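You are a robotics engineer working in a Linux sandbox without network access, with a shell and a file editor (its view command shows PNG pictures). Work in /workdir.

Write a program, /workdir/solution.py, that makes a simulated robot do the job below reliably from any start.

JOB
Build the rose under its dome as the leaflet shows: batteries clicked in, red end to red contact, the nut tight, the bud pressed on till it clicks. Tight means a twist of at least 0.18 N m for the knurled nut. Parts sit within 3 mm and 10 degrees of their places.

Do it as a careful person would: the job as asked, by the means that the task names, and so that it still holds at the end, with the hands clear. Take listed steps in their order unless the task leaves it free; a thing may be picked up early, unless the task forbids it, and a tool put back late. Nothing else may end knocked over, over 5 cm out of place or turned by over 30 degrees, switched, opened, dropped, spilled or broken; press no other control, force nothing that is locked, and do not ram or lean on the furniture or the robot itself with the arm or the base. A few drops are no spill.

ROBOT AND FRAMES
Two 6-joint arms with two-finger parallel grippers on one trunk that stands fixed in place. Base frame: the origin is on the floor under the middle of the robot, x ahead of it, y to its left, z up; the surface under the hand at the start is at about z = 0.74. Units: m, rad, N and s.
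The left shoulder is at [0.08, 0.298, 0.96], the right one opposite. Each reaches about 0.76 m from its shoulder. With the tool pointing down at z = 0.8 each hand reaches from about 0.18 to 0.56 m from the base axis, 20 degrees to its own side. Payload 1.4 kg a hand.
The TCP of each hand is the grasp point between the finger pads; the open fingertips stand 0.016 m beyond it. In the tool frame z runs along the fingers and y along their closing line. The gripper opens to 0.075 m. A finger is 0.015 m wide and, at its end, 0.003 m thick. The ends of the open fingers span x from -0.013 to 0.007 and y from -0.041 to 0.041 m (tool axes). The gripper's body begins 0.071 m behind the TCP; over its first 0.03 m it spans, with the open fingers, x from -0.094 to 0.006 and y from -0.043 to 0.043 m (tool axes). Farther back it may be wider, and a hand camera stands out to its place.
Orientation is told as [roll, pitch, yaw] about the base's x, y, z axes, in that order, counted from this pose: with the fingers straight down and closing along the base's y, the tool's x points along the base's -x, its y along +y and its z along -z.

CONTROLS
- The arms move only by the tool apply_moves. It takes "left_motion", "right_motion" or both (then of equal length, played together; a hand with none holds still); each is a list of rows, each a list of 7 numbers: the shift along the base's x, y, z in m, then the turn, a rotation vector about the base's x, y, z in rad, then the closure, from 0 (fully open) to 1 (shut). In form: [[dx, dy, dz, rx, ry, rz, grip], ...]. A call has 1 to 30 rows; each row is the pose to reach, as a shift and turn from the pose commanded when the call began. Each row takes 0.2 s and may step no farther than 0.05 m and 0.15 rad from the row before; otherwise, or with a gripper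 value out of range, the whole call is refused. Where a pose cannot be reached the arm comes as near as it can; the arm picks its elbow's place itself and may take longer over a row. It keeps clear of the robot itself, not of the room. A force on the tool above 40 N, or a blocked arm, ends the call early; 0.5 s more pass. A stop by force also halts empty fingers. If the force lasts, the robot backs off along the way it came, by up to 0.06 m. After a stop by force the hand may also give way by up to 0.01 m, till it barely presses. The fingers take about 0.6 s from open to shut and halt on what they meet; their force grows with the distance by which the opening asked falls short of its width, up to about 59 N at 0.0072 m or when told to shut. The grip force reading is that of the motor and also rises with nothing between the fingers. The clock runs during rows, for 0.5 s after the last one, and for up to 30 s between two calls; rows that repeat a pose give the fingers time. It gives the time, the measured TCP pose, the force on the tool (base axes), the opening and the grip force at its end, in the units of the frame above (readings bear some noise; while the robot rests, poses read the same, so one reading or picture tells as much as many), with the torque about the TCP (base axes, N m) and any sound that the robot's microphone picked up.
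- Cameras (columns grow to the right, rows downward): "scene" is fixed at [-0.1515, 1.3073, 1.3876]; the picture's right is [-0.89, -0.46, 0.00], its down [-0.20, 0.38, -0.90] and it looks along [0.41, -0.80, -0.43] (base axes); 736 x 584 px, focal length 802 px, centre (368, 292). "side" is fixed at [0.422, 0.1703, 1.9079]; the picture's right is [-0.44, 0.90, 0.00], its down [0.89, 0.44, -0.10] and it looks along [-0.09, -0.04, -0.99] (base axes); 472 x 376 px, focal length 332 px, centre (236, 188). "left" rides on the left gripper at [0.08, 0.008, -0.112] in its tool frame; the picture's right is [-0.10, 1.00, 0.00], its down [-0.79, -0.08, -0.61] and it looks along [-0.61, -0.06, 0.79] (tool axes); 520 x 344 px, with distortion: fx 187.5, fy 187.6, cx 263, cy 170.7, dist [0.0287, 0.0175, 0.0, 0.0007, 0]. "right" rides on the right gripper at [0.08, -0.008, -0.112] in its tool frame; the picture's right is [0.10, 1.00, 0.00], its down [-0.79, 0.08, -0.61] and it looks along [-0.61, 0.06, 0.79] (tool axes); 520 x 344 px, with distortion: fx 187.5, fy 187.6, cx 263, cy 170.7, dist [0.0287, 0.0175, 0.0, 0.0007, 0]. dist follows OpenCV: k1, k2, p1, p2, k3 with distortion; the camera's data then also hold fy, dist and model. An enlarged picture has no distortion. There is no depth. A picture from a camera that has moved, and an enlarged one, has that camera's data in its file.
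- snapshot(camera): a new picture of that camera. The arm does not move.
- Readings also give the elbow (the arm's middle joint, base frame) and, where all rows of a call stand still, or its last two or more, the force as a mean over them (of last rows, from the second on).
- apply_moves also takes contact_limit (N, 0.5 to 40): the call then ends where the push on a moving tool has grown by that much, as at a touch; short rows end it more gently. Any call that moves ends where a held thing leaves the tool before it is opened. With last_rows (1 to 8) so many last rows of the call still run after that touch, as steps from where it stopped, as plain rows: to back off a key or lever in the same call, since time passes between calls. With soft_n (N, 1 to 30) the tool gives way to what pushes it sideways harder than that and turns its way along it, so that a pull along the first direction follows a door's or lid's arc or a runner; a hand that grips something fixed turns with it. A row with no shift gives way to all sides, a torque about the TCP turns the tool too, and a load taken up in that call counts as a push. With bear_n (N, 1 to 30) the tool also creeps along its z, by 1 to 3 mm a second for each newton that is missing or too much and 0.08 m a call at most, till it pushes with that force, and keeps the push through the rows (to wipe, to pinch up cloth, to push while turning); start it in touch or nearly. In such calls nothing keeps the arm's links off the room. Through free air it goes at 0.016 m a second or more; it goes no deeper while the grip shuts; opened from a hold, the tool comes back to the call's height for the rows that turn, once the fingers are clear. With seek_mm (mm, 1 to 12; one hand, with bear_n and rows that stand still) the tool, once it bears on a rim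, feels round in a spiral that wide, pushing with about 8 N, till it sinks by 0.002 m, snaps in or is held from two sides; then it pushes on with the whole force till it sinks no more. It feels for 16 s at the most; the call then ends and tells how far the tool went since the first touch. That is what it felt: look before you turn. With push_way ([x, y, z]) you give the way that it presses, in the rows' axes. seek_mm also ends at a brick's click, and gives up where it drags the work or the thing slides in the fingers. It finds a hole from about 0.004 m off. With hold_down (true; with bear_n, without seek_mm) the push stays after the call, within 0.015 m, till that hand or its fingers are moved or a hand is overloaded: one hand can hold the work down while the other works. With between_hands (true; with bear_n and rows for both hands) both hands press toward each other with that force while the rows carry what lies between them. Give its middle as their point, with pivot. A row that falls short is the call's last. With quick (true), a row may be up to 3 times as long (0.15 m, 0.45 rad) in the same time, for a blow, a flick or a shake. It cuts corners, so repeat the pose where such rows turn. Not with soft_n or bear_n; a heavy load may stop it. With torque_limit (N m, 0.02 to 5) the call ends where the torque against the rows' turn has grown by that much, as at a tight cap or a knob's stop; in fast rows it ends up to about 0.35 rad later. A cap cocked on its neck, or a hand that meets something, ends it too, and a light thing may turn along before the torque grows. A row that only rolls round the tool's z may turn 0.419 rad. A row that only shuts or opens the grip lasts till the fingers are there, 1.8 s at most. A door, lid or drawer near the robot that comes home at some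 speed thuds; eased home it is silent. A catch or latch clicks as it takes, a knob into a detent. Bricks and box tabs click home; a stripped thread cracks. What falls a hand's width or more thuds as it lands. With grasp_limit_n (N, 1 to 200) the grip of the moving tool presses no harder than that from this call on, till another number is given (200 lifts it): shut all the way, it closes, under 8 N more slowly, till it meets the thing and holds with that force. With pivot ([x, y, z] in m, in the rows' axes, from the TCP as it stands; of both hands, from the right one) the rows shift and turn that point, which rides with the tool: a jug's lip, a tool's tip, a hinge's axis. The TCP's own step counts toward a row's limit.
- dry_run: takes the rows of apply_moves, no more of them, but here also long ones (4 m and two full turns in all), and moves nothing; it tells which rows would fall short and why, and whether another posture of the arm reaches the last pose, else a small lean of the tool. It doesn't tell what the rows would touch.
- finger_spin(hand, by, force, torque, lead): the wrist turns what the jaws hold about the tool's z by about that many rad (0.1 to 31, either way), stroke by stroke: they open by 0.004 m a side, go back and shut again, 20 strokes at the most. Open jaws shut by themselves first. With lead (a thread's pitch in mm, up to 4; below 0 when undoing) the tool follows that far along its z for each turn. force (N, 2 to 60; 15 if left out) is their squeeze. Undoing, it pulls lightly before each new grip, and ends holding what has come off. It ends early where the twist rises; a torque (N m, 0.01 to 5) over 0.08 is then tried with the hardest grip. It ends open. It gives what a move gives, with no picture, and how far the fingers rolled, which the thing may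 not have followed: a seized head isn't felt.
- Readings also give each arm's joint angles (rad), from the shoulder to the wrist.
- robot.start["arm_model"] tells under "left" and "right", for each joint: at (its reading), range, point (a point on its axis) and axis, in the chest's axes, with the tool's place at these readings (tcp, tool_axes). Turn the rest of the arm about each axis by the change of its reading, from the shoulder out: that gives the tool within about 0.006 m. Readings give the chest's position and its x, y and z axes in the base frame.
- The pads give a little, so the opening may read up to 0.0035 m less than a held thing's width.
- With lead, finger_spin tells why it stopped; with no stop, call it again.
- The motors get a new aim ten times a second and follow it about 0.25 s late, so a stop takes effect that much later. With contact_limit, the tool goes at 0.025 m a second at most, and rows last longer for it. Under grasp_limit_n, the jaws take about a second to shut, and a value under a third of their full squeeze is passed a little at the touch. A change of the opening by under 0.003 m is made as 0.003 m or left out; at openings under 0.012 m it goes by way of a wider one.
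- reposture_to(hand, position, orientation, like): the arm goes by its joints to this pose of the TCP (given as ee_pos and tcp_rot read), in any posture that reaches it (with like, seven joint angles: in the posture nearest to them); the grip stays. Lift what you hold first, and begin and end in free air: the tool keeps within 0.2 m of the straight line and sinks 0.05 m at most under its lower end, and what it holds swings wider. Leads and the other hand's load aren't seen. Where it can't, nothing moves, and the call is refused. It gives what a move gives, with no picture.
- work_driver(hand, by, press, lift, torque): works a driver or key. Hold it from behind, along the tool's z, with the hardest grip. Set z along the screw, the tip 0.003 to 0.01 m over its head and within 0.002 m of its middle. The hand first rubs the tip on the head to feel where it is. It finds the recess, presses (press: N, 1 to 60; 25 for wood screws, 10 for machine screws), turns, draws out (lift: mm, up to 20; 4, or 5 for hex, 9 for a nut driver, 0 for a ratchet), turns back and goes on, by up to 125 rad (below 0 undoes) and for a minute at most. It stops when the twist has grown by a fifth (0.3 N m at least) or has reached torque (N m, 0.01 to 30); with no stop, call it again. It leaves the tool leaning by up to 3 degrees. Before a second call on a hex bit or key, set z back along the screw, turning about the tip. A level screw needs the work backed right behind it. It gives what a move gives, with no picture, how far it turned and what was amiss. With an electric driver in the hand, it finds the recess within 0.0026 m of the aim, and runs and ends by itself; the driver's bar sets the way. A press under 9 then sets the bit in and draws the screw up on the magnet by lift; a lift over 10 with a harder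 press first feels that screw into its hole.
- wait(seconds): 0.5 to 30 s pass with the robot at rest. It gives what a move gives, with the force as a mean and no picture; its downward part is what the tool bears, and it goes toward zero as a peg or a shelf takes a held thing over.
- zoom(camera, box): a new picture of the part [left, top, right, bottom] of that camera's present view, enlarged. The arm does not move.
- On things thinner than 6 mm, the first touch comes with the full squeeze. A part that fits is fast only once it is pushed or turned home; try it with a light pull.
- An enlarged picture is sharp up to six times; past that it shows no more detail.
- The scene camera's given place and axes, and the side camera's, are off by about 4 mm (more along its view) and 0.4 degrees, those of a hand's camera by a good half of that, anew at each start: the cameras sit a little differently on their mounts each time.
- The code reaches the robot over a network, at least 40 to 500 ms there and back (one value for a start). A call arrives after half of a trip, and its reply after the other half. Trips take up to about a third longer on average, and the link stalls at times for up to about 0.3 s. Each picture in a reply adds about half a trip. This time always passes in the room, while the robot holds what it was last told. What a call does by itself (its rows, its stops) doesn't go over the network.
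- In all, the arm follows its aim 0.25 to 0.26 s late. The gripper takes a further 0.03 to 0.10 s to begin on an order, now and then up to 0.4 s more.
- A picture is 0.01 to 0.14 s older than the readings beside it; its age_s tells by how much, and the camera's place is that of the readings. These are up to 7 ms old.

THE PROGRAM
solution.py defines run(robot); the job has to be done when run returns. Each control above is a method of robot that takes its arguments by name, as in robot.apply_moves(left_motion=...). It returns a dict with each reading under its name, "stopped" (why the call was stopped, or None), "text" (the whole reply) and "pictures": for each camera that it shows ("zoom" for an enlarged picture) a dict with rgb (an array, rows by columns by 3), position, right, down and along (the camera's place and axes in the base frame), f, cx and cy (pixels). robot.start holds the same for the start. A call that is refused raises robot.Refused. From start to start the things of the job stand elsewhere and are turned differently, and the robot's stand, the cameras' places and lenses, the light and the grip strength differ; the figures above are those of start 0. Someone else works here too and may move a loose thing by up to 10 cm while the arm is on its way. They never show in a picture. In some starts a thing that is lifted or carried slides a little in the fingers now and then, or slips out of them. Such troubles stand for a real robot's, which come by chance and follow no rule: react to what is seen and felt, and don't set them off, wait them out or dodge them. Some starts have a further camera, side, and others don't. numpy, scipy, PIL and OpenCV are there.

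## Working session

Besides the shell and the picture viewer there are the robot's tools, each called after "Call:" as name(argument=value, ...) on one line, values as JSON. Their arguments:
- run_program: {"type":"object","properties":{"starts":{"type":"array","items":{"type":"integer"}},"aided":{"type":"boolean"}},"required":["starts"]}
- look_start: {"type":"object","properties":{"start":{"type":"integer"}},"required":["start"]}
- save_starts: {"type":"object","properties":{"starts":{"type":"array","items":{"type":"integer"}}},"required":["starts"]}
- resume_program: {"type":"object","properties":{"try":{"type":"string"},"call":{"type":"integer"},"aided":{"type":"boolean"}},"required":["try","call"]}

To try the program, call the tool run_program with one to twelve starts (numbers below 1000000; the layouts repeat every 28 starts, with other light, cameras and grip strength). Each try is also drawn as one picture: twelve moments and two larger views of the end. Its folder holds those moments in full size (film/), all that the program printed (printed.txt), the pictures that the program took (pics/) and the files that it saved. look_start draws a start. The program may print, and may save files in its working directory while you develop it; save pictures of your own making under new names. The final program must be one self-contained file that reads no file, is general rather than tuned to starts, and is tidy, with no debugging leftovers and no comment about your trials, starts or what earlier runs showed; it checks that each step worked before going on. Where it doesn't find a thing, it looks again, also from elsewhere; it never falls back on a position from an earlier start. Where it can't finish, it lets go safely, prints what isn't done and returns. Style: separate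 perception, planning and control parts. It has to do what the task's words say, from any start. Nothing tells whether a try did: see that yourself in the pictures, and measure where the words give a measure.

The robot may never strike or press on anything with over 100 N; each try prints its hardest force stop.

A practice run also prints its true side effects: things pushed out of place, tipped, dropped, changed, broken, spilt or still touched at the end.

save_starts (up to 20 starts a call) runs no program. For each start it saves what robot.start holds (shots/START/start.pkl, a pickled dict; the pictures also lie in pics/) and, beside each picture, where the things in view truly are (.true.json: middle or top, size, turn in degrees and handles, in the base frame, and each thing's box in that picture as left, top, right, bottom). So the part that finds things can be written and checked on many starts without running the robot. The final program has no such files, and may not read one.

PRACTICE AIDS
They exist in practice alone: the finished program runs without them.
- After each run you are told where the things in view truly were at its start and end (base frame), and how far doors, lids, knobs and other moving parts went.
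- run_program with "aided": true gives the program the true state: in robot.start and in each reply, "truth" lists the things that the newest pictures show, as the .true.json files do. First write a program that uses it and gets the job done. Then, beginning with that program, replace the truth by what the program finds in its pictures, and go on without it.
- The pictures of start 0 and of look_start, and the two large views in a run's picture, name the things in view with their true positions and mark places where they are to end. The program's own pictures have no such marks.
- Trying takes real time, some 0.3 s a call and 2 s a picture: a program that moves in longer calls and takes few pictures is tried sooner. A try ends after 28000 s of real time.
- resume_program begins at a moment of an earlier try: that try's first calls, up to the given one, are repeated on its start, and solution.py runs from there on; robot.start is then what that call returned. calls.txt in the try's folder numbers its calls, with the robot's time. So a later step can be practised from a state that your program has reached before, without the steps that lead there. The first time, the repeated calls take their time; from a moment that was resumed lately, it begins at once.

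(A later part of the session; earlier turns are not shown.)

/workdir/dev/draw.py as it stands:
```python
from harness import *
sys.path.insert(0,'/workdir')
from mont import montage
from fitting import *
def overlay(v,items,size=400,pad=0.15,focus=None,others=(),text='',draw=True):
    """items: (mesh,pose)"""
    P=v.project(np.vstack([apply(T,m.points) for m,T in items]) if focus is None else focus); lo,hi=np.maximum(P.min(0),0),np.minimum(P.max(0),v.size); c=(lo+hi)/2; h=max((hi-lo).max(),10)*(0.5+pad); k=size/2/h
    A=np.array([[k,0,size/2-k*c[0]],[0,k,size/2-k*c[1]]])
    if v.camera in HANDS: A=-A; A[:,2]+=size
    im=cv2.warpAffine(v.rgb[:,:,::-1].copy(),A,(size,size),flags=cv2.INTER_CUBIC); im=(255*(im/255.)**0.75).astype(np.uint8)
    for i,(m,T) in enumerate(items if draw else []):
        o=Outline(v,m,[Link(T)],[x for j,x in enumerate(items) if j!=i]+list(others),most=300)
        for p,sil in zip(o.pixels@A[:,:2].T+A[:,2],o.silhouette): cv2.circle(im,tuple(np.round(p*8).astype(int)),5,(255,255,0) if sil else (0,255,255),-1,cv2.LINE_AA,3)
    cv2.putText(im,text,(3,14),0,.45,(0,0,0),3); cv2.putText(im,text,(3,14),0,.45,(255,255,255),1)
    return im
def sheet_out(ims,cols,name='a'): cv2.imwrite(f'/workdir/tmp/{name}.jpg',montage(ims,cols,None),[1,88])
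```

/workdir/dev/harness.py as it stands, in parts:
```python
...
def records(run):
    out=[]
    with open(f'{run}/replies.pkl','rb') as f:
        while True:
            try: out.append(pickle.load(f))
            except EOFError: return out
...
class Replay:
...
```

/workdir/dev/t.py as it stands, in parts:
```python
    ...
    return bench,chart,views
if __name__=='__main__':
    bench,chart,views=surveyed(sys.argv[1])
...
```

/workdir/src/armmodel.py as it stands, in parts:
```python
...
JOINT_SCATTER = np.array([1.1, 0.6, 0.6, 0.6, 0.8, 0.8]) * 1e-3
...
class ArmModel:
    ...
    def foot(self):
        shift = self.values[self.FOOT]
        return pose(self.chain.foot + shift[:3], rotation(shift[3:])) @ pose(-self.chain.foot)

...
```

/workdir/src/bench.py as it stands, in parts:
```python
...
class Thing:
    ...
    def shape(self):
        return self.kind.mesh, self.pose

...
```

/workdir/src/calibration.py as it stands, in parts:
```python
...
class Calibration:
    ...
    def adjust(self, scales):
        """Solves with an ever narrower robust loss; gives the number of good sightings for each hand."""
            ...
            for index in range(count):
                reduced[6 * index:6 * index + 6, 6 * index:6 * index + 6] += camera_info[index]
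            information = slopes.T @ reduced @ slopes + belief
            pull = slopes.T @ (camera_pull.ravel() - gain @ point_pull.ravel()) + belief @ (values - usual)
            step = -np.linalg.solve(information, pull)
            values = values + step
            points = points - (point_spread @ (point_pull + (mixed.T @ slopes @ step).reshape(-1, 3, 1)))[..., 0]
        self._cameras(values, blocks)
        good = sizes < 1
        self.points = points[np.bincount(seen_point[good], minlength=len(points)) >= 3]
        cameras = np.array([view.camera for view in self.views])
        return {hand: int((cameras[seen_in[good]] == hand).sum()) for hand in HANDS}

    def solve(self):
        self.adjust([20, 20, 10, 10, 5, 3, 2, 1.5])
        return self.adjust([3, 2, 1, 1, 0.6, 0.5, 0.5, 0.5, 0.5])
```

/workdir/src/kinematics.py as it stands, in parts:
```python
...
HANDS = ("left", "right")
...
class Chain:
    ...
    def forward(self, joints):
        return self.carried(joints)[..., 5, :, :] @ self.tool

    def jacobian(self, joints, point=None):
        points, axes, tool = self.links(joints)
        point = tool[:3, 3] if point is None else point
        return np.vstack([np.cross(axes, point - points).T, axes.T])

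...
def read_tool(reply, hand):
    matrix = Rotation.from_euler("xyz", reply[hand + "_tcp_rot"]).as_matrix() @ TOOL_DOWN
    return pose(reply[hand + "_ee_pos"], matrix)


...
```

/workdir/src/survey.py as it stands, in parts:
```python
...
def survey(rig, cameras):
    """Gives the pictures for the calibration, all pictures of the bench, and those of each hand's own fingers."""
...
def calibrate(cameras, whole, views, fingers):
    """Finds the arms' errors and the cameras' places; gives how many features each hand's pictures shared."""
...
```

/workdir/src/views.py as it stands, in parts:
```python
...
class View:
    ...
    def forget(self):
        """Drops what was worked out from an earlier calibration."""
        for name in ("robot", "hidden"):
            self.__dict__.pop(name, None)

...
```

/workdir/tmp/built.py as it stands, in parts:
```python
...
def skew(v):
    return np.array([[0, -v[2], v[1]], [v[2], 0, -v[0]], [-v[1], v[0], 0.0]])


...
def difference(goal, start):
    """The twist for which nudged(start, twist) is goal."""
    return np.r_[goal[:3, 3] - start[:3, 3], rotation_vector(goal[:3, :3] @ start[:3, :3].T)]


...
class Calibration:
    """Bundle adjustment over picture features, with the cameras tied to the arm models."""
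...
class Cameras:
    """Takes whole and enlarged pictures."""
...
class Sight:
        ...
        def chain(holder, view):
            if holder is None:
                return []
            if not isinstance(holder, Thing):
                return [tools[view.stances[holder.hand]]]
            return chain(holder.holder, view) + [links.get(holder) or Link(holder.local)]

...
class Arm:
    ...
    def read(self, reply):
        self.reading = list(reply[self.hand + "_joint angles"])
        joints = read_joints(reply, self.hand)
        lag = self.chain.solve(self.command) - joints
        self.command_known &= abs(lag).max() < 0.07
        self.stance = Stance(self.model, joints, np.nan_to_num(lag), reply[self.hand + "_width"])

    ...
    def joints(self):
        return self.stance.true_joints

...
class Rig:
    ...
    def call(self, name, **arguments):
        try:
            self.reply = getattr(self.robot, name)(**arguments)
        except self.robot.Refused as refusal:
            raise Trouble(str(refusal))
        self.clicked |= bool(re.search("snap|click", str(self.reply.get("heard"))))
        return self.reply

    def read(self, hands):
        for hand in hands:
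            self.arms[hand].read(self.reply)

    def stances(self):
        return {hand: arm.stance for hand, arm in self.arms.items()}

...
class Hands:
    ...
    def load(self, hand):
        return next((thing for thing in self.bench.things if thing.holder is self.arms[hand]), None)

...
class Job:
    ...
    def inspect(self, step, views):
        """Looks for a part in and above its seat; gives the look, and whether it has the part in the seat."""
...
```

```bash
cd /workdir/dev; export OMP_NUM_THREADS=1; cat > t2.py <<'E'
from devjob import *
import re
rows=[]
for f in sorted(glob.glob('/workdir/runs/03[1-8]_start*/ck_*_start.pkl')):
    J=pickle.load(open(f,'rb'))
    for h,m in J.models.items():
        v=m.values.reshape(6,6)*1e3; z=(m.values-m.USUAL)/m.DOUBT
        print(f.split('/')[3][2:],h[0],'zero',v[1].round(0),'lag',v[4].round(0),'foot',v[5,:5].round(0),'chi %.0f'%(z[12:30]**2).sum())
E
python3 t2.py | sed 's/\.//g; s/  */ /g'
```

```text
1_start28 l zero [ -3 1 -0 -29 -11 17] lag [-341 -115 -69 -65 -52 -102] foot [ -4 0 0 0 -18] chi 6
1_start28 r zero [ 5 10 -5 37 -17 41] lag [-317 -63 -82 -61 -4 -148] foot [ 12 -7 2 -2 -13] chi 6
1_start29 l zero [ 2 3 -11 20 -8 25] lag [-452 -53 -73 -30 -65 -200] foot [ 7 6 -4 -0 -13] chi 7
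1_start29 r zero [ -6 10 -8 -28 -15 6] lag [-464 -105 -70 -65 -60 7] foot [ -5 3 3 -3 -15] chi 12
1_start30 l zero [ 5 -5 -4 29 13 -3] lag [-469 -100 -73 -46 -112 -75] foot [ 6 5 -2 -0 -6] chi 6
1_start30 r zero [ -8 -1 1 -5 -27 -6] lag [-418 -88 -62 -39 -83 -181] foot [-2 3 1 -4 -9] chi 3
1_start31 l zero [ 0 5 -9 -33 -15 -10] lag [-470 -115 -54 -84 -30 -18] foot [ -8 5 2 -1 -12] chi 13
1_start31 r zero [ 2 -3 -10 15 11 -32] lag [-459 -87 -43 -57 -81 -95] foot [ 1 2 -1 1 -6] chi 5
3_start32 l zero [ -0 11 4 -4 -20 -37] lag [-366 -85 -65 -46 -72 -170] foot [ 5 9 3 -1 -19] chi 3
3_start32 r zero [ 1 6 -5 53 18 17] lag [-479 -118 -77 -25 -51 -171] foot [13 5 1 -6 -6] chi 9
3_start33 l zero [ -2 12 -14 10 -16 21] lag [-497 -87 -67 -59 -65 -123] foot [ 2 13 3 -3 -10] chi 6
3_start33 r zero [-11 9 -5 55 -13 31] lag [-673 -83 -110 34 -94 -24] foot [14 8 3 -2 -7] chi 33
3_start34 l zero [ 2 2 -19 -11 11 5] lag [-380 -70 -71 -59 -48 -75] foot [-10 10 -2 -4 -12] chi 5
3_start34 r zero [10 16 -6 15 18 4] lag [-513 -119 -60 -51 -66 -68] foot [ 2 8 1 0 -22] chi 9
3_start35 l zero [ 9 4 -6 22 29 -24] lag [-436 -108 -70 -85 -104 -95] foot [ 6 5 -0 -1 -11] chi 7
3_start35 r zero [ 1 3 -15 20 -1 -9] lag [-384 -38 -69 -52 -44 -90] foot [ 3 6 -0 -0 -8] chi 4
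3_start36 l zero [ 18 4 -6 13 72 -77] lag [-354 -100 -53 -57 -84 -76] foot [ 4 4 1 -8 -10] chi 4
3_start36 r zero [ 8 7 -1 18 15 -79] lag [-429 -100 -62 -43 -91 -160] foot [ 7 14 2 -1 -11] chi 4
3_start37 l zero [ 4 11 -7 -1 4 -2] lag [-418 -70 -80 -64 -56 -87] foot [ -0 14 2 -1 -16] chi 5
3_start37 r zero [ -3 21 -18 54 -9 12] lag [-425 -100 -70 -47 -87 -167] foot [ 9 10 -2 -2 -19] chi 5
4_start41 l zero [ 9 1 -17 32 30 82] lag [-478 -74 -66 -55 -133 -42] foot [ 6 4 -1 -4 -7] chi 8
4_start41 r zero [ 8 10 -4 35 21 45] lag [-422 -91 -75 -53 -85 -120] foot [ 10 -0 2 2 -17] chi 4
4_start44 l zero [ 10 6 -4 -31 9 18] lag [-438 -91 -92 -72 -96 -171] foot [ -7 1 -3 -3 -27] chi 9
4_start44 r zero [ -5 14 -16 55 1 0] lag [-449 -94 -73 -35 -66 -158] foot [ 6 -1 -2 -2 -17] chi 5
4_start59 l zero [ -5 -1 -5 -34 -15 -12] lag [-441 -103 -61 -61 -25 -22] foot [ -8 -6 3 0 -11] chi 10
4_start59 r zero [ 5 -6 -17 22 12 -31] lag [-322 -74 -60 -45 -45 -165] foot [ 2 -5 -3 -3 -4] chi 4
4_start61 l zero [ -1 11 -14 11 -15 24] lag [-420 -100 -74 -68 -32 -109] foot [ 2 8 -0 -1 -16] chi 6
4_start61 r zero [-10 7 3 46 -12 33] lag [-604 -133 -58 53 23 -17] foot [14 1 5 -2 -7] chi 35
4_start63 l zero [ 7 -5 -5 28 29 -22] lag [-482 -101 -84 -47 -44 -111] foot [ 3 -4 -3 -1 -13] chi 9
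4_start63 r zero [ 7 -3 -6 20 -3 -9] lag [-493 -60 -50 -56 -39 -103] foot [ 4 -4 2 -4 -4] chi 8
4_start64 l zero [ 19 6 -4 10 73 -79] lag [-419 -92 -69 -56 -48 -79] foot [ 5 6 2 -6 -10] chi 5
4_start64 r zero [ 8 9 -4 16 14 -73] lag [-515 -68 -97 -49 -70 -92] foot [ 7 13 4 -1 -8] chi 8
5_start38 l zero [ 12 4 -8 -72 23 -18] lag [-387 -75 -104 -77 -2 -291] foot [-11 2 6 -5 -3] chi 15
5_start38 r zero [ 3 2 -1 3 7 -13] lag [-515 -129 -66 -39 -53 -130] foot [ 7 1 1 -1 -12] chi 11
5_start39 l zero [ 4 1 -10 55 17 26] lag [-417 -100 -64 -55 -116 -82] foot [ 12 0 -5 -7 -13] chi 6
5_start39 r zero [-16 7 -6 -10 -53 26] lag [-395 -69 -47 -58 -74 -149] foot [ -2 -4 2 -3 -11] chi 2
5_start40 l zero [-10 18 -5 42 -49 -25] lag [-422 -131 -99 -33 -60 -54] foot [ 5 6 0 -1 -25] chi 11
5_start40 r zero [-11 -3 -8 46 -15 32] lag [-355 -106 -53 -77 -71 -37] foot [ 5 0 -1 1 -5] chi 8
5_start42 l zero [ -9 5 -1 -40 -30 -39] lag [-380 -85 -67 -65 -45 -102] foot [-11 -2 -1 -0 -23] chi 5
5_start42 r zero [ -4 6 -3 9 -14 21] lag [-375 -100 -60 -37 -74 -131] foot [ 0 -4 1 -4 -14] chi 3
5_start87 l zero [ -2 1 -15 -26 -14 -11] lag [-456 -84 -73 -57 -50 -40] foot [ -9 -1 -1 1 -12] chi 8
5_start87 r zero [ 8 -5 -7 13 12 -29] lag [-470 -71 -76 -35 -87 -102] foot [ 2 -2 -1 2 -7] chi 7
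5_start89 l zero [ -6 12 -12 10 -16 23] lag [-467 -60 -57 -53 -144 -173] foot [ 1 3 5 -0 -7] chi 5
5_start89 r zero [ -8 2 -2 55 -13 31] lag [-532 -115 -123 37 -77 -32] foot [16 -3 2 -1 -4] chi 28
6_start43 l zero [ 5 15 -8 63 -0 52] lag [-532 -131 -2 -5 -86 42] foot [ 14 9 -0 1 -14] chi 23
6_start43 r zero [ -6 3 -13 6 -24 39] lag [-473 -90 -40 -63 -100 -159] foot [ -1 -1 -1 -0 -11] chi 5
6_start45 l zero [ -8 10 -16 67 -17 3] lag [-329 -87 -71 -42 -42 -105] foot [ 16 5 -3 -3 -15] chi 4
6_start45 r zero [ 4 32 -21 -91 11 -2] lag [-611 -55 28 -15 222 -420] foot [-22 3 3 -4 -21] chi 91
6_start46 l zero [ 9 19 -1 24 40 67] lag [-424 -115 -77 -32 -17 -115] foot [ 4 2 1 -1 -25] chi 7
6_start46 r zero [-4 15 -9 43 -6 40] lag [-420 -103 -53 -36 -122 -184] foot [ 7 -0 -1 2 -21] chi 4
6_start47 l zero [ 7 14 -8 46 29 47] lag [-485 -54 -51 -66 -56 -100] foot [ 13 6 -2 -5 -22] chi 6
6_start47 r zero [ -3 14 7 59 -2 -109] lag [-451 -136 50 -44 -30 -52] foot [ 19 11 1 3 -18] chi 22
6_start48 l zero [ -1 -2 -18 27 -9 -10] lag [-457 -91 -42 -77 -70 -42] foot [ 4 3 -3 2 -8] chi 11
6_start48 r zero [ 2 17 -6 82 11 -64] lag [-494 -30 -97 -41 -35 -28] foot [ 17 5 2 1 -13] chi 13
6_start49 l zero [-15 9 0 43 -16 119] lag [-439 -110 -52 -52 -89 -109] foot [ 14 4 -3 -4 -25] chi 5
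6_start49 r zero [ -5 -0 4 -10 -14 15] lag [-398 -118 -62 -63 -92 -99] foot [ 3 -1 3 -2 -8] chi 4
7_start45 l zero [ -6 10 -16 66 -17 2] lag [-344 -80 -52 -66 -46 -39] foot [ 16 6 -2 -3 -14] chi 5
7_start45 r zero [ 2 20 -19 -83 10 -3] lag [-608 -29 21 57 257 -337] foot [-21 2 3 -3 -22] chi 88
7_start73 l zero [ -8 9 -12 64 -19 3] lag [-400 -97 -72 -33 -80 -84] foot [ 13 -3 -3 -4 -16] chi 5
7_start73 r zero [ 4 30 -23 -91 9 1] lag [-398 23 -39 -14 162 -300] foot [-26 -6 1 -2 -26] chi 42
8_start45 l zero [ -8 9 -10 62 -18 2] lag [-307 -80 -68 -46 -61 -69] foot [ 16 7 -2 -3 -16] chi 4
8_start45 r zero [ 5 25 -20 -90 10 2] lag [-585 -45 -54 20 368 -486] foot [-21 3 5 -6 -21] chi 132
8_start46 l zero [ 9 18 -6 28 41 68] lag [-423 -121 -58 -61 -91 -86] foot [ 4 0 -1 -1 -25] chi 5
8_start46 r zero [-4 16 -3 37 -8 39] lag [-448 -96 -55 -38 -95 -160] foot [ 6 -1 2 2 -19] chi 4
```

```bash
cd /workdir/dev; export OMP_NUM_THREADS=1; mkdir -p ../tmp/cal; cat > t3.py <<'E'
from devjob import *
import survey as S, calibration as C
for run in sys.argv[1:]:
    robot=Replay(run); cal=Calibration(); rig=Rig(robot,cal.arms); cameras=Cameras(rig,cal)
    whole,views,fingers=S.survey(rig,cameras); t=time.time()
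    n=S.calibrate(cameras,whole,views,fingers)
    for v in cal.views: v.rgb=None; v.forget(); v.palette=None
    cal.features=[(a,b,None) for a,b,c in cal.features]
    pickle.dump(cal,open(f'../tmp/cal/{run}.pkl','wb')); print(run,n,time.time()-t,os.path.getsize(f'../tmp/cal/{run}.pkl'))
E
(python3 t3.py 036_start45 036_start47 034_start61 035_start38 036_start49 035_start42 & python3 t3.py 036_start43 033_start36 036_start48 037_start73 036_start46 035_start39; wait); sed -n 1,60p ../src/views.py
```

```text
036_start43 {'left': 586, 'right': 1130} 4.475949764251709 22446459
033_start36 {'left': 799, 'right': 1198} 4.261818170547485 23752540
036_start48 {'left': 962, 'right': 687} 4.22659969329834 25040341
037_start73 {'left': 699, 'right': 645} 3.7565999031066895 26753909
036_start46 {'left': 589, 'right': 766} 3.317479133605957 23100731
035_start39 {'left': 910, 'right': 1116} 4.374081373214722 25711401
036_start45 {'left': 881, 'right': 877} 4.56047797203064 22478411
036_start47 {'left': 760, 'right': 955} 4.339648008346558 23444587
034_start61 {'left': 994, 'right': 847} 4.214423656463623 23782199
035_start38 {'left': 890, 'right': 1016} 4.286100387573242 23244155
036_start49 {'left': 565, 'right': 1147} 3.877547025680542 24482901
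035_start42 {'left': 799, 'right': 911} 3.6104929447174072 20069648
from functools import cached_property
import cv2
import numpy as np
from geometry import *
from kinematics import *
from colours import *
from robotshape import *

# ----------------------------------------------------------------------------
# Pictures, and the uncertain poses that their cameras hang on.
# ----------------------------------------------------------------------------


class Link:
    """A pose that a fit may change, with what was believed of it before (in its own axes); rigid if no doubt is given."""

    def __init__(self, transform, covariance=None):
        self.pose = self.expected = transform
        self.covariance = self.posterior = covariance

    @classmethod
    def upright(cls, transform, covariance):
        """A link whose covariance is given in the parent's axes."""
        back = np.kron(np.eye(2), transform[:3, :3].T)
        return cls(transform, back @ covariance @ back.T)


def chained(links):
    result = np.eye(4)
    for link in links:
        result = result @ link.pose
    return result


class View:
    """A picture without distortion; stances tell how the arms stood when it was taken."""

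    def __init__(self, camera, picture, stances):
        self.camera, self.stances = camera, stances
        self.rgb = np.ascontiguousarray(picture["rgb"])
        self.focal = float(picture["f"])
        self.centre = np.array([picture["cx"], picture["cy"]]) - 0.5
        self.size = np.array(self.rgb.shape[1::-1])
        if picture.get("dist") is not None:
            flat = np.array([[self.focal, 0, self.centre[0]], [0, self.focal, self.centre[1]], [0, 0, 1]])
            lens = flat.copy()
            lens[1, 1] = picture.get("fy", self.focal)
            maps = cv2.initUndistortRectifyMap(lens, np.array(picture["dist"], float), None, flat,
                                               tuple(map(int, self.size)), cv2.CV_32FC1)
            self.rgb = cv2.remap(self.rgb, *maps, cv2.INTER_CUBIC, borderMode=cv2.BORDER_REPLICATE)
        self.given = pose(picture["position"], frame(picture["along"], picture["down"]))
        self.links = [Link(self.given)]
        self.palette = None
        self.pyramid = [cv2.GaussianBlur(self.rgb, (0, 0), 0.6)]

    @property
    def pose(self):
        return chained(self.links)

    @cached_property
```

```bash
cd /workdir/dev; export OMP_NUM_THREADS=1; cat > t4.py <<'E'
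from devjob import *
import calibration as C, inspect, textwrap, copy
from scipy.linalg import block_diag
src=textwrap.dedent(inspect.getsource(C.Calibration.adjust)).replace('    good = sizes < 1','''    good = sizes < 1
    self.info=dict(values=values,usual=usual,blocks=blocks,belief=belief,cost=(np.log1p((sizes/scale)**2)*scale**2/max(scale/2,.25)**2).sum(),information=information)''')
exec(src,C.__dict__); C.Calibration.adjust=C.adjust
def cols(s,name,q):
    Jm=s.chain.jacobian(q); Jv=Jm[:3]; T=s.chain.forward(q)
    if name=='B': return np.vstack([-np.linalg.solve(Jv[:,:3],Jv[:,3:]),np.eye(3)])
    if name=='N': return np.eye(6)-np.linalg.pinv(Jv)@Jv
    if name=='Ct': return np.linalg.solve(Jm,np.vstack([np.zeros((3,3)),T[:3,:3]]))
    if name=='Cb': return np.linalg.solve(Jm,np.vstack([np.zeros((3,3)),np.eye(3)]))
    if name=='Cw': return np.linalg.solve(Jm,np.vstack([np.zeros((3,3)),Jm[3:,3:]]))
    if name=='P': return np.linalg.solve(Jm,np.vstack([np.eye(3),np.zeros((3,3))]))
    if name=='0': return np.zeros((6,0))
class M(ArmModel):
    def extra(s,q): return np.hstack([cols(s,n,q) for n in s.names])
    def camera(s,joints,lag):
        terms=s.terms(joints,lag); X=s.extra(joints)
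        true=joints+terms@s.values[6:30]+X@s.values[36:]
        placed=s.chain.forward(true)@s.camera_in_tool; by_joints=s.chain.jacobian(true,placed[:3,3])
        by_foot=np.eye(6); by_foot[:3,3:]=-skew(placed[:3,3]-s.chain.foot); by_seat=np.kron(np.eye(2),placed[:3,:3])
        return s.foot@placed,np.hstack([by_seat,by_joints@terms,by_foot,by_joints@X]),by_joints
def trial(run,names,sd=.05,model=M):
    cal=pickle.load(open(f'../tmp/cal/{run}.pkl','rb'))
    for a in cal.arms.values():
        a.__class__=model; a.names=names; n=a.extra(np.array([0,0,1.5,1,1.5,0.])).shape[1]
        a.values=np.r_[a.values,np.zeros(n)]; a.expected=np.r_[a.expected,np.zeros(n)]; a.doubt=block_diag(a.doubt,np.eye(n)*sd**2)
    cal.adjust([3,2,1,1,.6,.5,.5,.5,.5]); I=cal.info; d=I['values']-I['usual']; out={}
    for h in HANDS:
        b=I['blocks'][h]; sc=sum(d[I['blocks'][i]]@(d[I['blocks'][i]]/JOINT_SCATTER**2) for i,v in enumerate(cal.views) if v.camera==h)
        out[h]=(d[b]@I['belief'][b,b]@d[b],sc)
    return cal,out,I['cost']
RUNS='036_start45 037_start73 036_start47 034_start61 035_start38 036_start43 036_start48 033_start36 036_start49 035_start42'.split()
if __name__=='__main__':
  for run in sys.argv[1:]:
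    s=run[4:]
    for names in (['0'],['B'],['N'],['Ct'],['Cb'],['Cw']):
        cal,o,c=trial(run,names); s+=' | %s %.0f+%.0f %.0f+%.0f %.0f'%(names[0],*o['left'],*o['right'],c)
    print(s,flush=True)
E
(python3 t4.py 036_start45 036_start47 034_start61 035_start42 & python3 t4.py 036_start43 033_start36 036_start48 035_start38; wait)
```

```text
start45 | 0 18+57 127+317 8005 | B 21+44 116+309 7989 | N 19+43 135+231 7821 | Ct 17+55 178+271 7942 | Cb 22+47 117+264 7952 | Cw 20+52 123+305 7987
start43 | 0 36+93 22+34 11196 | B 31+57 25+28 11204 | N 31+58 24+20 11188 | Ct 44+83 18+34 11187 | Cb 36+94 21+33 11185 | Cw 36+93 21+35 11183
start47 | 0 24+23 58+101 9164 | B 23+22 61+58 9155 | N 22+20 62+72 9151 | Ct 20+21 68+82 9154 | Cb 25+21 55+101 9156 | Cw 22+18 56+95 9161
start36 | 0 39+26 42+30 11797 | B 39+24 44+26 11789 | N 36+20 41+21 11788 | Ct 32+24 38+29 11792 | Cb 40+23 42+27 11787 | Cw 34+18 42+29 11793
start48 | 0 25+27 33+32 8984 | B 24+29 33+20 8972 | N 20+23 34+17 8965 | Ct 24+27 34+25 8978 | Cb 28+24 31+30 8973 | Cw 26+25 32+31 8977
start61 | 0 21+47 55+174 12557 | B 20+49 45+96 12576 | N 18+39 54+134 12576 | Ct 19+46 71+138 12553 | Cb 21+46 52+160 12557 | Cw 19+38 48+164 12562
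start42 | 0 32+29 17+33 9858 | B 32+26 19+31 9850 | N 31+18 18+25 9841 | Ct 28+29 15+33 9848 | Cb 29+29 18+27 9848 | Cw 30+27 17+31 9848
start38 | 0 36+54 24+33 12308 | B 33+47 24+30 12306 | N 35+25 24+25 12286 | Ct 42+45 21+30 12292 | Cb 37+51 21+36 12303 | Cw 38+50 22+30 12295
```

```bash
cd /workdir/dev; export OMP_NUM_THREADS=1; cat > t5.py <<'E'
from t4 import *
import armmodel
C.JOINT_SCATTER[:]=[.006,.006,.006,.006,.006,.006]
for run,h in (('036_start45','right'),('037_start73','right'),('034_start61','right'),('036_start43','left')):
    cal=pickle.load(open(f'../tmp/cal/{run}.pkl','rb'))
    for a in cal.arms.values():
        a.expected[a.LAG]=a.values[a.LAG]=np.array([-440,-95,-68,-55,-70,-105])*1e-3; a.doubt[a.LAG,a.LAG]*=.01
    cal.adjust([3,2,1,1,.6,.5,.5,.5,.5]); I=cal.info; print(run,h,(cal.arms[h].values.reshape(6,6)[[1,5]]*1e3).round(0).ravel())
    cov=np.linalg.inv(I['information'])
    for i,v in enumerate(cal.views):
        if v.camera==h:
            b=I['blocks'][i]; st=v.stances[h]; print(st.joints.round(2),(I['values'][b]*1e3).round(0),(st.lag*1e3).round(0),np.sqrt(np.diag(cov[b,b])).max().round(4)*1e3)
E
python3 t5.py | sed 's/\. / /g; s/\.\]/]/g; s/  */ /g'
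```

```text
036_start45 right [ 1 14 -14 -81 10 -2 -19 5 -6 -3 -30 0]
[-0.18 -0.01 1.92 1.37 0.98 0.4 ] [-5 1 5 -1 -1 -4] [ 4 -10 9 -2 -8 9] 4.2
[-0.39 0.69 0.61 1.42 1.09 1.48] [-0 1 2 2 2 2] [ -6 -1 30 -20 -1 3] 5.0
[ 0.93 -0.93 2.3 1.15 2.23 1.54] [ -1 2 -1 9 21 -21] [ 9 -1 -12 35 22 20] 4.8
[ 0.66 -0.3 2.06 0.85 1.58 0.57] [ 4 -1 3 1 -11 3] [ -3 3 -6 -8 -3 -14] 4.2
[-0.46 -0.1 1.87 1.2 1.01 -1.23] [ 1 -1 -2 -1 3 2] [ -6 8 -8 7 -12 -10] 4.2
[-1.34 -0.22 2.05 0.7 0.76 -1.85] [ 0 -2 -1 -2 0 -1] [ -5 -2 1 -3 -10 -10] 5.4
[-1.09 0.16 1.64 1.04 0.91 -1.77] [-4 -1 -2 -4 -2 -1] [ 3 11 -11 6 4 3] 4.8
[-0.4 0.8 0.63 1.39 1.18 -1.84] [-2 -1 -1 -3 2 -0] [ 4 8 14 -15 7 -0] 5.0
[ 0.07 0.43 1.44 0.91 2.19 -1.94] [-1 1 1 -2 -4 0] [ 4 -15 10 -6 11 -6] 4.4
[ 0.5 0.09 0.94 1.39 1.32 -1.02] [ 3 0 -3 -3 -7 8] [ 1 -8 -4 4 -7 6] 5.0
[ 0.09 0.44 1.24 1.29 0.98 -1.61] [ 3 1 0 -2 -3 9] [-4 8 9 -2 -6 -8] 4.3
[ 0.13 0.15 1.77 0.5 1.07 -0.57] [ 2 1 -2 2 -0 3] [ 3 -14 13 -13 5 9] 3.8
037_start73 right [ 4 15 -17 -80 8 4 -23 -6 -8 -2 -25 0]
[-0.18 -0.02 1.92 1.38 0.99 0.4 ] [-4 2 -0 -2 -1 -3] [ 4 -6 6 2 -11 7] 4.4
[-0.39 0.69 0.61 1.42 1.09 1.48] [ 1 4 -1 -5 5 -1] [ -4 1 29 -20 6 10] 5.0
[ 0.92 -0.93 2.3 1.14 2.23 1.54] [ 1 0 -1 6 12 -15] [13 4 -7 39 27 24] 4.8999999999999995
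[ 0.66 -0.3 2.06 0.85 1.59 0.57] [ 1 1 -2 2 -7 1] [ -5 5 -9 -11 -10 -14] 4.4
[-0.46 -0.09 1.86 1.2 1 -1.23] [ 0 -3 -0 -3 -0 0] [-4 -7 2 3 -6 -6] 4.5
[-1.34 -0.21 2.04 0.71 0.76 -1.86] [0 0 0 0 0 0] [ -5 -6 10 -8 -10 -4] 6.0
[-1.09 0.16 1.64 1.04 0.91 -1.77] [ 1 0 1 1 -0 -0] [ 3 9 -10 8 4 3] 6.0
[-0.4 0.79 0.62 1.39 1.18 -1.85] [-0 -0 3 6 2 10] [ 4 10 25 -15 4 0] 5.0
[ 0.07 0.43 1.44 0.91 2.19 -1.94] [-5 -1 1 -0 -4 -5] [ 4 -13 10 -4 11 -4] 4.6
[ 0.5 0.09 0.94 1.39 1.31 -1.02] [ 6 -1 -3 -4 -2 7] [ 7 -3 1 -1 -3 10] 5.0
[ 0.09 0.44 1.24 1.29 0.98 -1.61] [ 1 -0 0 -3 -3 4] [-6 5 4 -1 -8 -6] 4.4
[ 0.13 0.15 1.78 0.5 1.07 -0.57] [-2 -1 0 -1 -1 2] [ 1 -13 10 -8 2 4] 4.2
034_start61 right [-12 -4 10 55 -13 32 17 1 -3 -0 -9 -0]
[-0.18 -0.01 1.92 1.38 0.98 0.39] [ 2 2 2 -2 2 2] [-0 -8 9 -3 -7 11] 4.4
[-0.39 0.67 0.66 1.38 1.09 1.48] [-2 -1 4 5 4 -5] [ -6 22 -24 20 6 5] 4.8999999999999995
[ 0.95 -0.93 2.28 1.22 2.25 1.6 ] [ 7 -5 -8 -1 2 -9] [-15 -4 9 -34 0 -37] 4.5
[ 0.66 -0.3 2.06 0.85 1.58 0.56] [-3 1 1 0 -2 -2] [ -7 7 -8 -11 -8 -9] 3.9
[-0.47 -0.1 1.86 1.21 1 -1.23] [ 3 -1 -0 -0 1 1] [ 0 -1 2 -2 -6 -3] 3.7
[-1.34 -0.21 2.03 0.72 0.76 -1.87] [-2 1 1 -1 -1 1] [ -3 -9 15 -19 -10 1] 4.8
[-1.09 0.16 1.64 1.03 0.91 -1.76] [-8 3 2 -2 -3 -0] [ 0 11 -15 12 4 0] 4.7
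[-0.4 0.79 0.67 1.36 1.18 -1.84] [-1 -3 -2 4 3 1] [ 6 17 -29 17 7 -0] 4.8999999999999995
[ 0.07 0.43 1.45 0.91 2.19 -1.94] [-2 1 2 1 -0 -2] [ 4 -13 3 -5 10 -9] 4.4
[ 0.5 0.09 0.95 1.37 1.32 -1.02] [ 1 1 -1 1 -4 7] [ 1 -8 -17 16 -8 6] 4.8999999999999995
[ 0.09 0.43 1.24 1.29 0.99 -1.61] [ 3 -3 1 2 -2 7] [ -4 9 13 -7 -13 -2] 4.4
[ 0.13 0.15 1.78 0.5 1.07 -0.57] [-1 3 -1 -3 1 1] [ 1 -13 6 -5 4 2] 4.0
036_start43 left [ 0 11 -6 67 -1 47 15 10 -10 -1 -19 -0]
[-0.18 -0.01 1.92 1.38 0.99 0.4 ] [ 2 4 1 -4 4 3] [ 2 -7 6 1 -9 5] 4.5
[-0.39 0.68 0.64 1.4 1.09 1.48] [-0 1 2 2 0 0] [-4 10 -5 2 6 10] 5.0
[ 0.96 -0.93 2.28 1.21 2.26 1.61] [ 5 -2 -3 -1 2 -4] [-22 -3 6 -28 -4 -44] 4.8
[ 0.66 -0.3 2.06 0.85 1.58 0.56] [ 0 4 -3 5 -2 0] [-1 5 -6 -8 -1 -5] 4.2
[-0.46 -0.1 1.87 1.2 1.01 -1.23] [-8 -3 -0 6 0 -1] [-4 4 -5 3 -8 -6] 4.3
[-1.34 -0.21 2.04 0.71 0.75 -1.86] [ 1 -1 3 -5 1 2] [ -5 -7 8 -10 -8 -6] 4.2
[-1.09 0.16 1.64 1.03 0.91 -1.77] [-1 1 -1 -2 -0 1] [ 4 12 -15 10 6 3] 4.3
[-0.4 0.78 0.68 1.35 1.17 -1.84] [ 3 -0 -3 -5 1 -0] [ 5 20 -36 18 8 -9] 4.8999999999999995
[ 0.07 0.43 1.44 0.91 2.19 -1.94] [-1 1 1 1 -1 -2] [ 5 -15 10 -8 11 -6] 4.8999999999999995
[ 0.5 0.1 0.94 1.38 1.32 -1.02] [ 2 0 1 -1 -2 4] [ 2 -12 -6 6 -11 6] 4.8999999999999995
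[ 0.09 0.43 1.24 1.29 0.99 -1.61] [ 0 -3 2 5 -2 -2] [ -5 12 9 -2 -11 -8] 4.5
[ 0.13 0.15 1.78 0.5 1.07 -0.58] [-3 -0 0 2 -1 1] [ 2 -13 7 -8 3 11] 5.1000000000000005
```

```bash
cd /workdir/dev; export OMP_NUM_THREADS=1; cat > t5.py <<'E'
from t4 import *
import t4
old=t4.cols
def cols(s,name,q):
    if isinstance(name,str): return old(s,name,q)
    kind,lam=name; Jm=s.chain.jacobian(q); Jv=Jm[:3]; T=s.chain.forward(q)
    if kind=='N': return np.eye(6)-Jv.T@np.linalg.solve(Jv@Jv.T+lam**2*np.eye(3),Jv)
    if kind=='B': A=Jv[:,:3]; return np.vstack([-A.T@np.linalg.solve(A@A.T+lam**2*np.eye(3),Jv[:,3:]),np.eye(3)])
    if kind=='Ct': return Jm.T@np.linalg.solve(Jm@Jm.T+lam**2*np.eye(6),np.vstack([np.zeros((3,3)),T[:3,:3]]))
    if kind=='P': return Jm.T@np.linalg.solve(Jm@Jm.T+lam**2*np.eye(6),np.vstack([np.eye(3),np.zeros((3,3))]))*.3
t4.cols=cols
for run in sys.argv[1:]:
    s=run[4:]
    for name in (('N',.05),('N',.15),('B',.05),('B',.15),('Ct',.05),('P',.01),('P',.03),('P',.08)):
        cal,o,c=trial(run,[name]); s+=' | %s%g %.0f+%.0f %.0f'%(*name,*o['right'],c)
    print(s,flush=True)
E
(python3 t5.py 036_start45 036_start47 & python3 t5.py 034_start61 037_start73; wait)
cat > t6.py <<'E'
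from devjob import *
import survey as S
X=[];L=[]
for f in sorted(glob.glob('/workdir/runs/03[3-6]_start*/ck_*_start.pkl')):
    J=pickle.load(open(f,'rb')); R=records(os.path.dirname(f))
    class RR(Replay):
        def __init__(s): s.log=R; s.i=0; s.n=0; s.start=R[0][3]; s.t=0
        def full(s,rec): return rec[3]
    cal=Calibration(); rig=Rig(RR(),cal.arms); out={h:[] for h in HANDS}
    class Cam:
        fixed=[]
        def take(s,h):
            rig.call('snapshot',camera=h); a=rig.arms[h]; out[h].append(np.r_[a.stance.lag,difference(read_tool(rig.reply,h),a.chain.forward(np.delete(a.reading,2)))])
        def beyond_fingers(s,h): rig.call('zoom',camera=h); rig.call('zoom',camera=h); return []
        def enlarge(s,h,p): rig.call('zoom',camera=h)
    S.survey(rig,Cam())
    for h in HANDS: X.append(J.models[h].values[6:12]); L.append(out[h])
X=np.array(X); L=np.array(L); print('fk miss',abs(L[...,6:]).max((0,1))*1e3)
A=np.c_[np.ones(len(X)),X[:,3:]]
for k in range(12):
    c=np.linalg.lstsq(A,L[:,k,:6],rcond=None)[0]; print(k,(c[0]*1e3).round(0),c[1].round(2),c[2].round(2),c[3].round(2),((L[:,k,:6]-A@c).std(0)*1e3).round(0))
E
python3 t6.py | sed 's/\. / /g; s/\.\]/]/g; s/  */ /g; s/0\./\./g'
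```

```text
start45 | N0.05 136+232 7822 | N0.15 131+257 7852 | B0.05 119+317 7988 | B0.15 125+326 7980 | Ct0.05 125+307 8004 | P0.01 109+159 7748 | P0.03 122+216 7887 | P0.08 115+277 7988
start61 | N0.05 54+129 12577 | N0.15 52+98 12578 | B0.05 43+121 12577 | B0.15 50+158 12558 | Ct0.05 55+171 12560 | P0.01 43+83 13251 | P0.03 45+127 12683 | P0.08 53+169 12554
start73 | N0.05 62+69 6150 | N0.15 57+72 6157 | B0.05 64+77 6171 | B0.15 70+83 6165 | Ct0.05 64+84 6174 | P0.01 58+44 6124 | P0.03 63+48 6156 | P0.08 65+89 6182
start47 | N0.05 62+71 9150 | N0.15 60+63 9144 | B0.05 59+70 9157 | B0.15 54+92 9157 | Ct0.05 55+97 9162 | P0.01 62+52 9322 | P0.03 57+67 9151 | P0.08 58+84 9152Traceback (most recent call last):
  File "/workdir/dev/t6.py", line 16, in <module>
    S.survey(rig,Cam())
    ~~~~~~~~^^^^^^^^^^^
  File "/workdir/src/survey.py", line 28, in survey
    whole.append(cameras.take(hand))
                 ~~~~~~~~~~~~^^^^^^
  File "/workdir/dev/t6.py", line 13, in take
    rig.call('snapshot',camera=h); a=rig.arms[h]; out[h].append(np.r_[a.stance.lag,difference(read_tool(rig.reply,h),a.chain.forward(np.delete(a.reading,2)))])
                                                                                              ~~~~~~~~~^^^^^^^^^^^^^
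  File "/workdir/src/kinematics.py", line 94, in read_tool
    matrix = Rotation.from_euler("xyz", reply[hand + "_tcp_rot"]).as_matrix() @ TOOL_DOWN
                                        ~~~~~^^^^^^^^^^^^^^^^^^^
KeyError: 'left_tcp_rot'
```

```bash
cd /workdir/dev; export OMP_NUM_THREADS=1; python3 - <<'E'
s=open('t6.py').read()
s=s.replace("rig.call('snapshot',camera=h); a=rig.arms[h]; out[h].append(np.r_[a.stance.lag,difference(read_tool(rig.reply,h),a.chain.forward(np.delete(a.reading,2)))])","rig.call('snapshot',camera=h); a=rig.arms[h]; out[h].append(np.r_[a.stance.lag,a.stance.joints-np.delete(a.reading,2)])")
open('t6.py','w').write(s)
E
python3 t6.py | sed 's/\. / /g; s/\.\]/]/g; s/  */ /g; s/0\./\./g'
```

```text
fk miss [.8846 .9645 .872 .7379 .8421 .8315]
0 [-1 -7 5 1 -9 2] [-0 .02 -.02 -.01 -0 .01] [-.01 -.02 0 -.01 -.02 -.01] [ .03 .01 -0 -.01 0 .03] [3 3 3 3 2 5]
1 [-3 6 1 -2 5 7] [-.01 .04 -.1 .11 .01 0 ] [ .01 .07 -.09 .05 -0 -.01] [ 0 -0 .02 -.02 -0 -.01] [ 1 8 14 8 2 3]
2 [ 4 -4 8 -2 9 1] [-.06 -.02 .04 -.24 -.06 -.24] [ .12 .05 -.04 .06 .08 .16] [ .01 .02 -.02 0 -.01 .01] [11 5 4 9 6 13]
3 [-3 6 -9 -7 -6 -7] [ .01 .02 -.02 .04 .01 .04] [-.01 .01 -0 -.02 .01 -0 ] [ .01 0 -0 -0 0 0 ] [3 3 3 3 3 3]
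4 [-5 5 -8 5 -9 -7] [ 0 -0 .02 -.02 .01 .01] [ .01 .01 .02 -.02 .01 .03] [-.02 -0 .01 0 -.02 -.02] [3 3 5 4 2 4]
5 [-4 -6 6 -8 -7 -3] [-.02 -.02 .02 -.01 0 0 ] [ .02 0 .03 -.01 .03 -.01] [ 0 -.01 .02 0 0 -.02] [3 3 4 5 3 5]
6 [ 4 10 -10 6 5 3] [ .01 .02 -.01 .01 -.01 -.02] [-.01 -.01 .04 -.05 -.02 0 ] [ 0 -.01 .01 -0 -.01 0 ] [2 4 5 5 2 3]
7 [ 4 10 -2 2 6 -4] [-0 .05 -.22 .13 -0 -.03] [-.02 .03 .02 .01 -.01 -.01] [ 0 -.02 .09 -.02 .01 0 ] [ 1 6 15 8 2 2]
8 [ 4 -14 8 -7 10 -4] [-.01 -.03 .01 -0 -.01 -.03] [-.01 .02 -.01 -.01 .01 .01] [-.01 -0 -.01 0 -.01 -0 ] [2 2 4 3 2 3]
9 [ 2 -9 -5 6 -7 5] [ 0 0 -.02 -0 -.01 0 ] [-0 -.06 .12 -.05 0 -.02] [-.02 .01 -.01 .03 -.02 -.01] [ 3 5 10 6 3 3]
10 [-5 10 4 -1 -9 -6] [-.01 .05 -.06 .05 -.01 -0 ] [ .01 0 -.01 -.01 0 .04] [ .01 .02 -.01 .01 -0 0 ] [2 5 8 5 2 3]
11 [ 3 -13 9 -9 4 6] [ 0 0 -.01 .01 -0 .01] [ .01 -0 -0 -.01 .02 -0 ] [-0 -.01 .01 -.01 0 0 ] [1 3 4 4 2 2]
```

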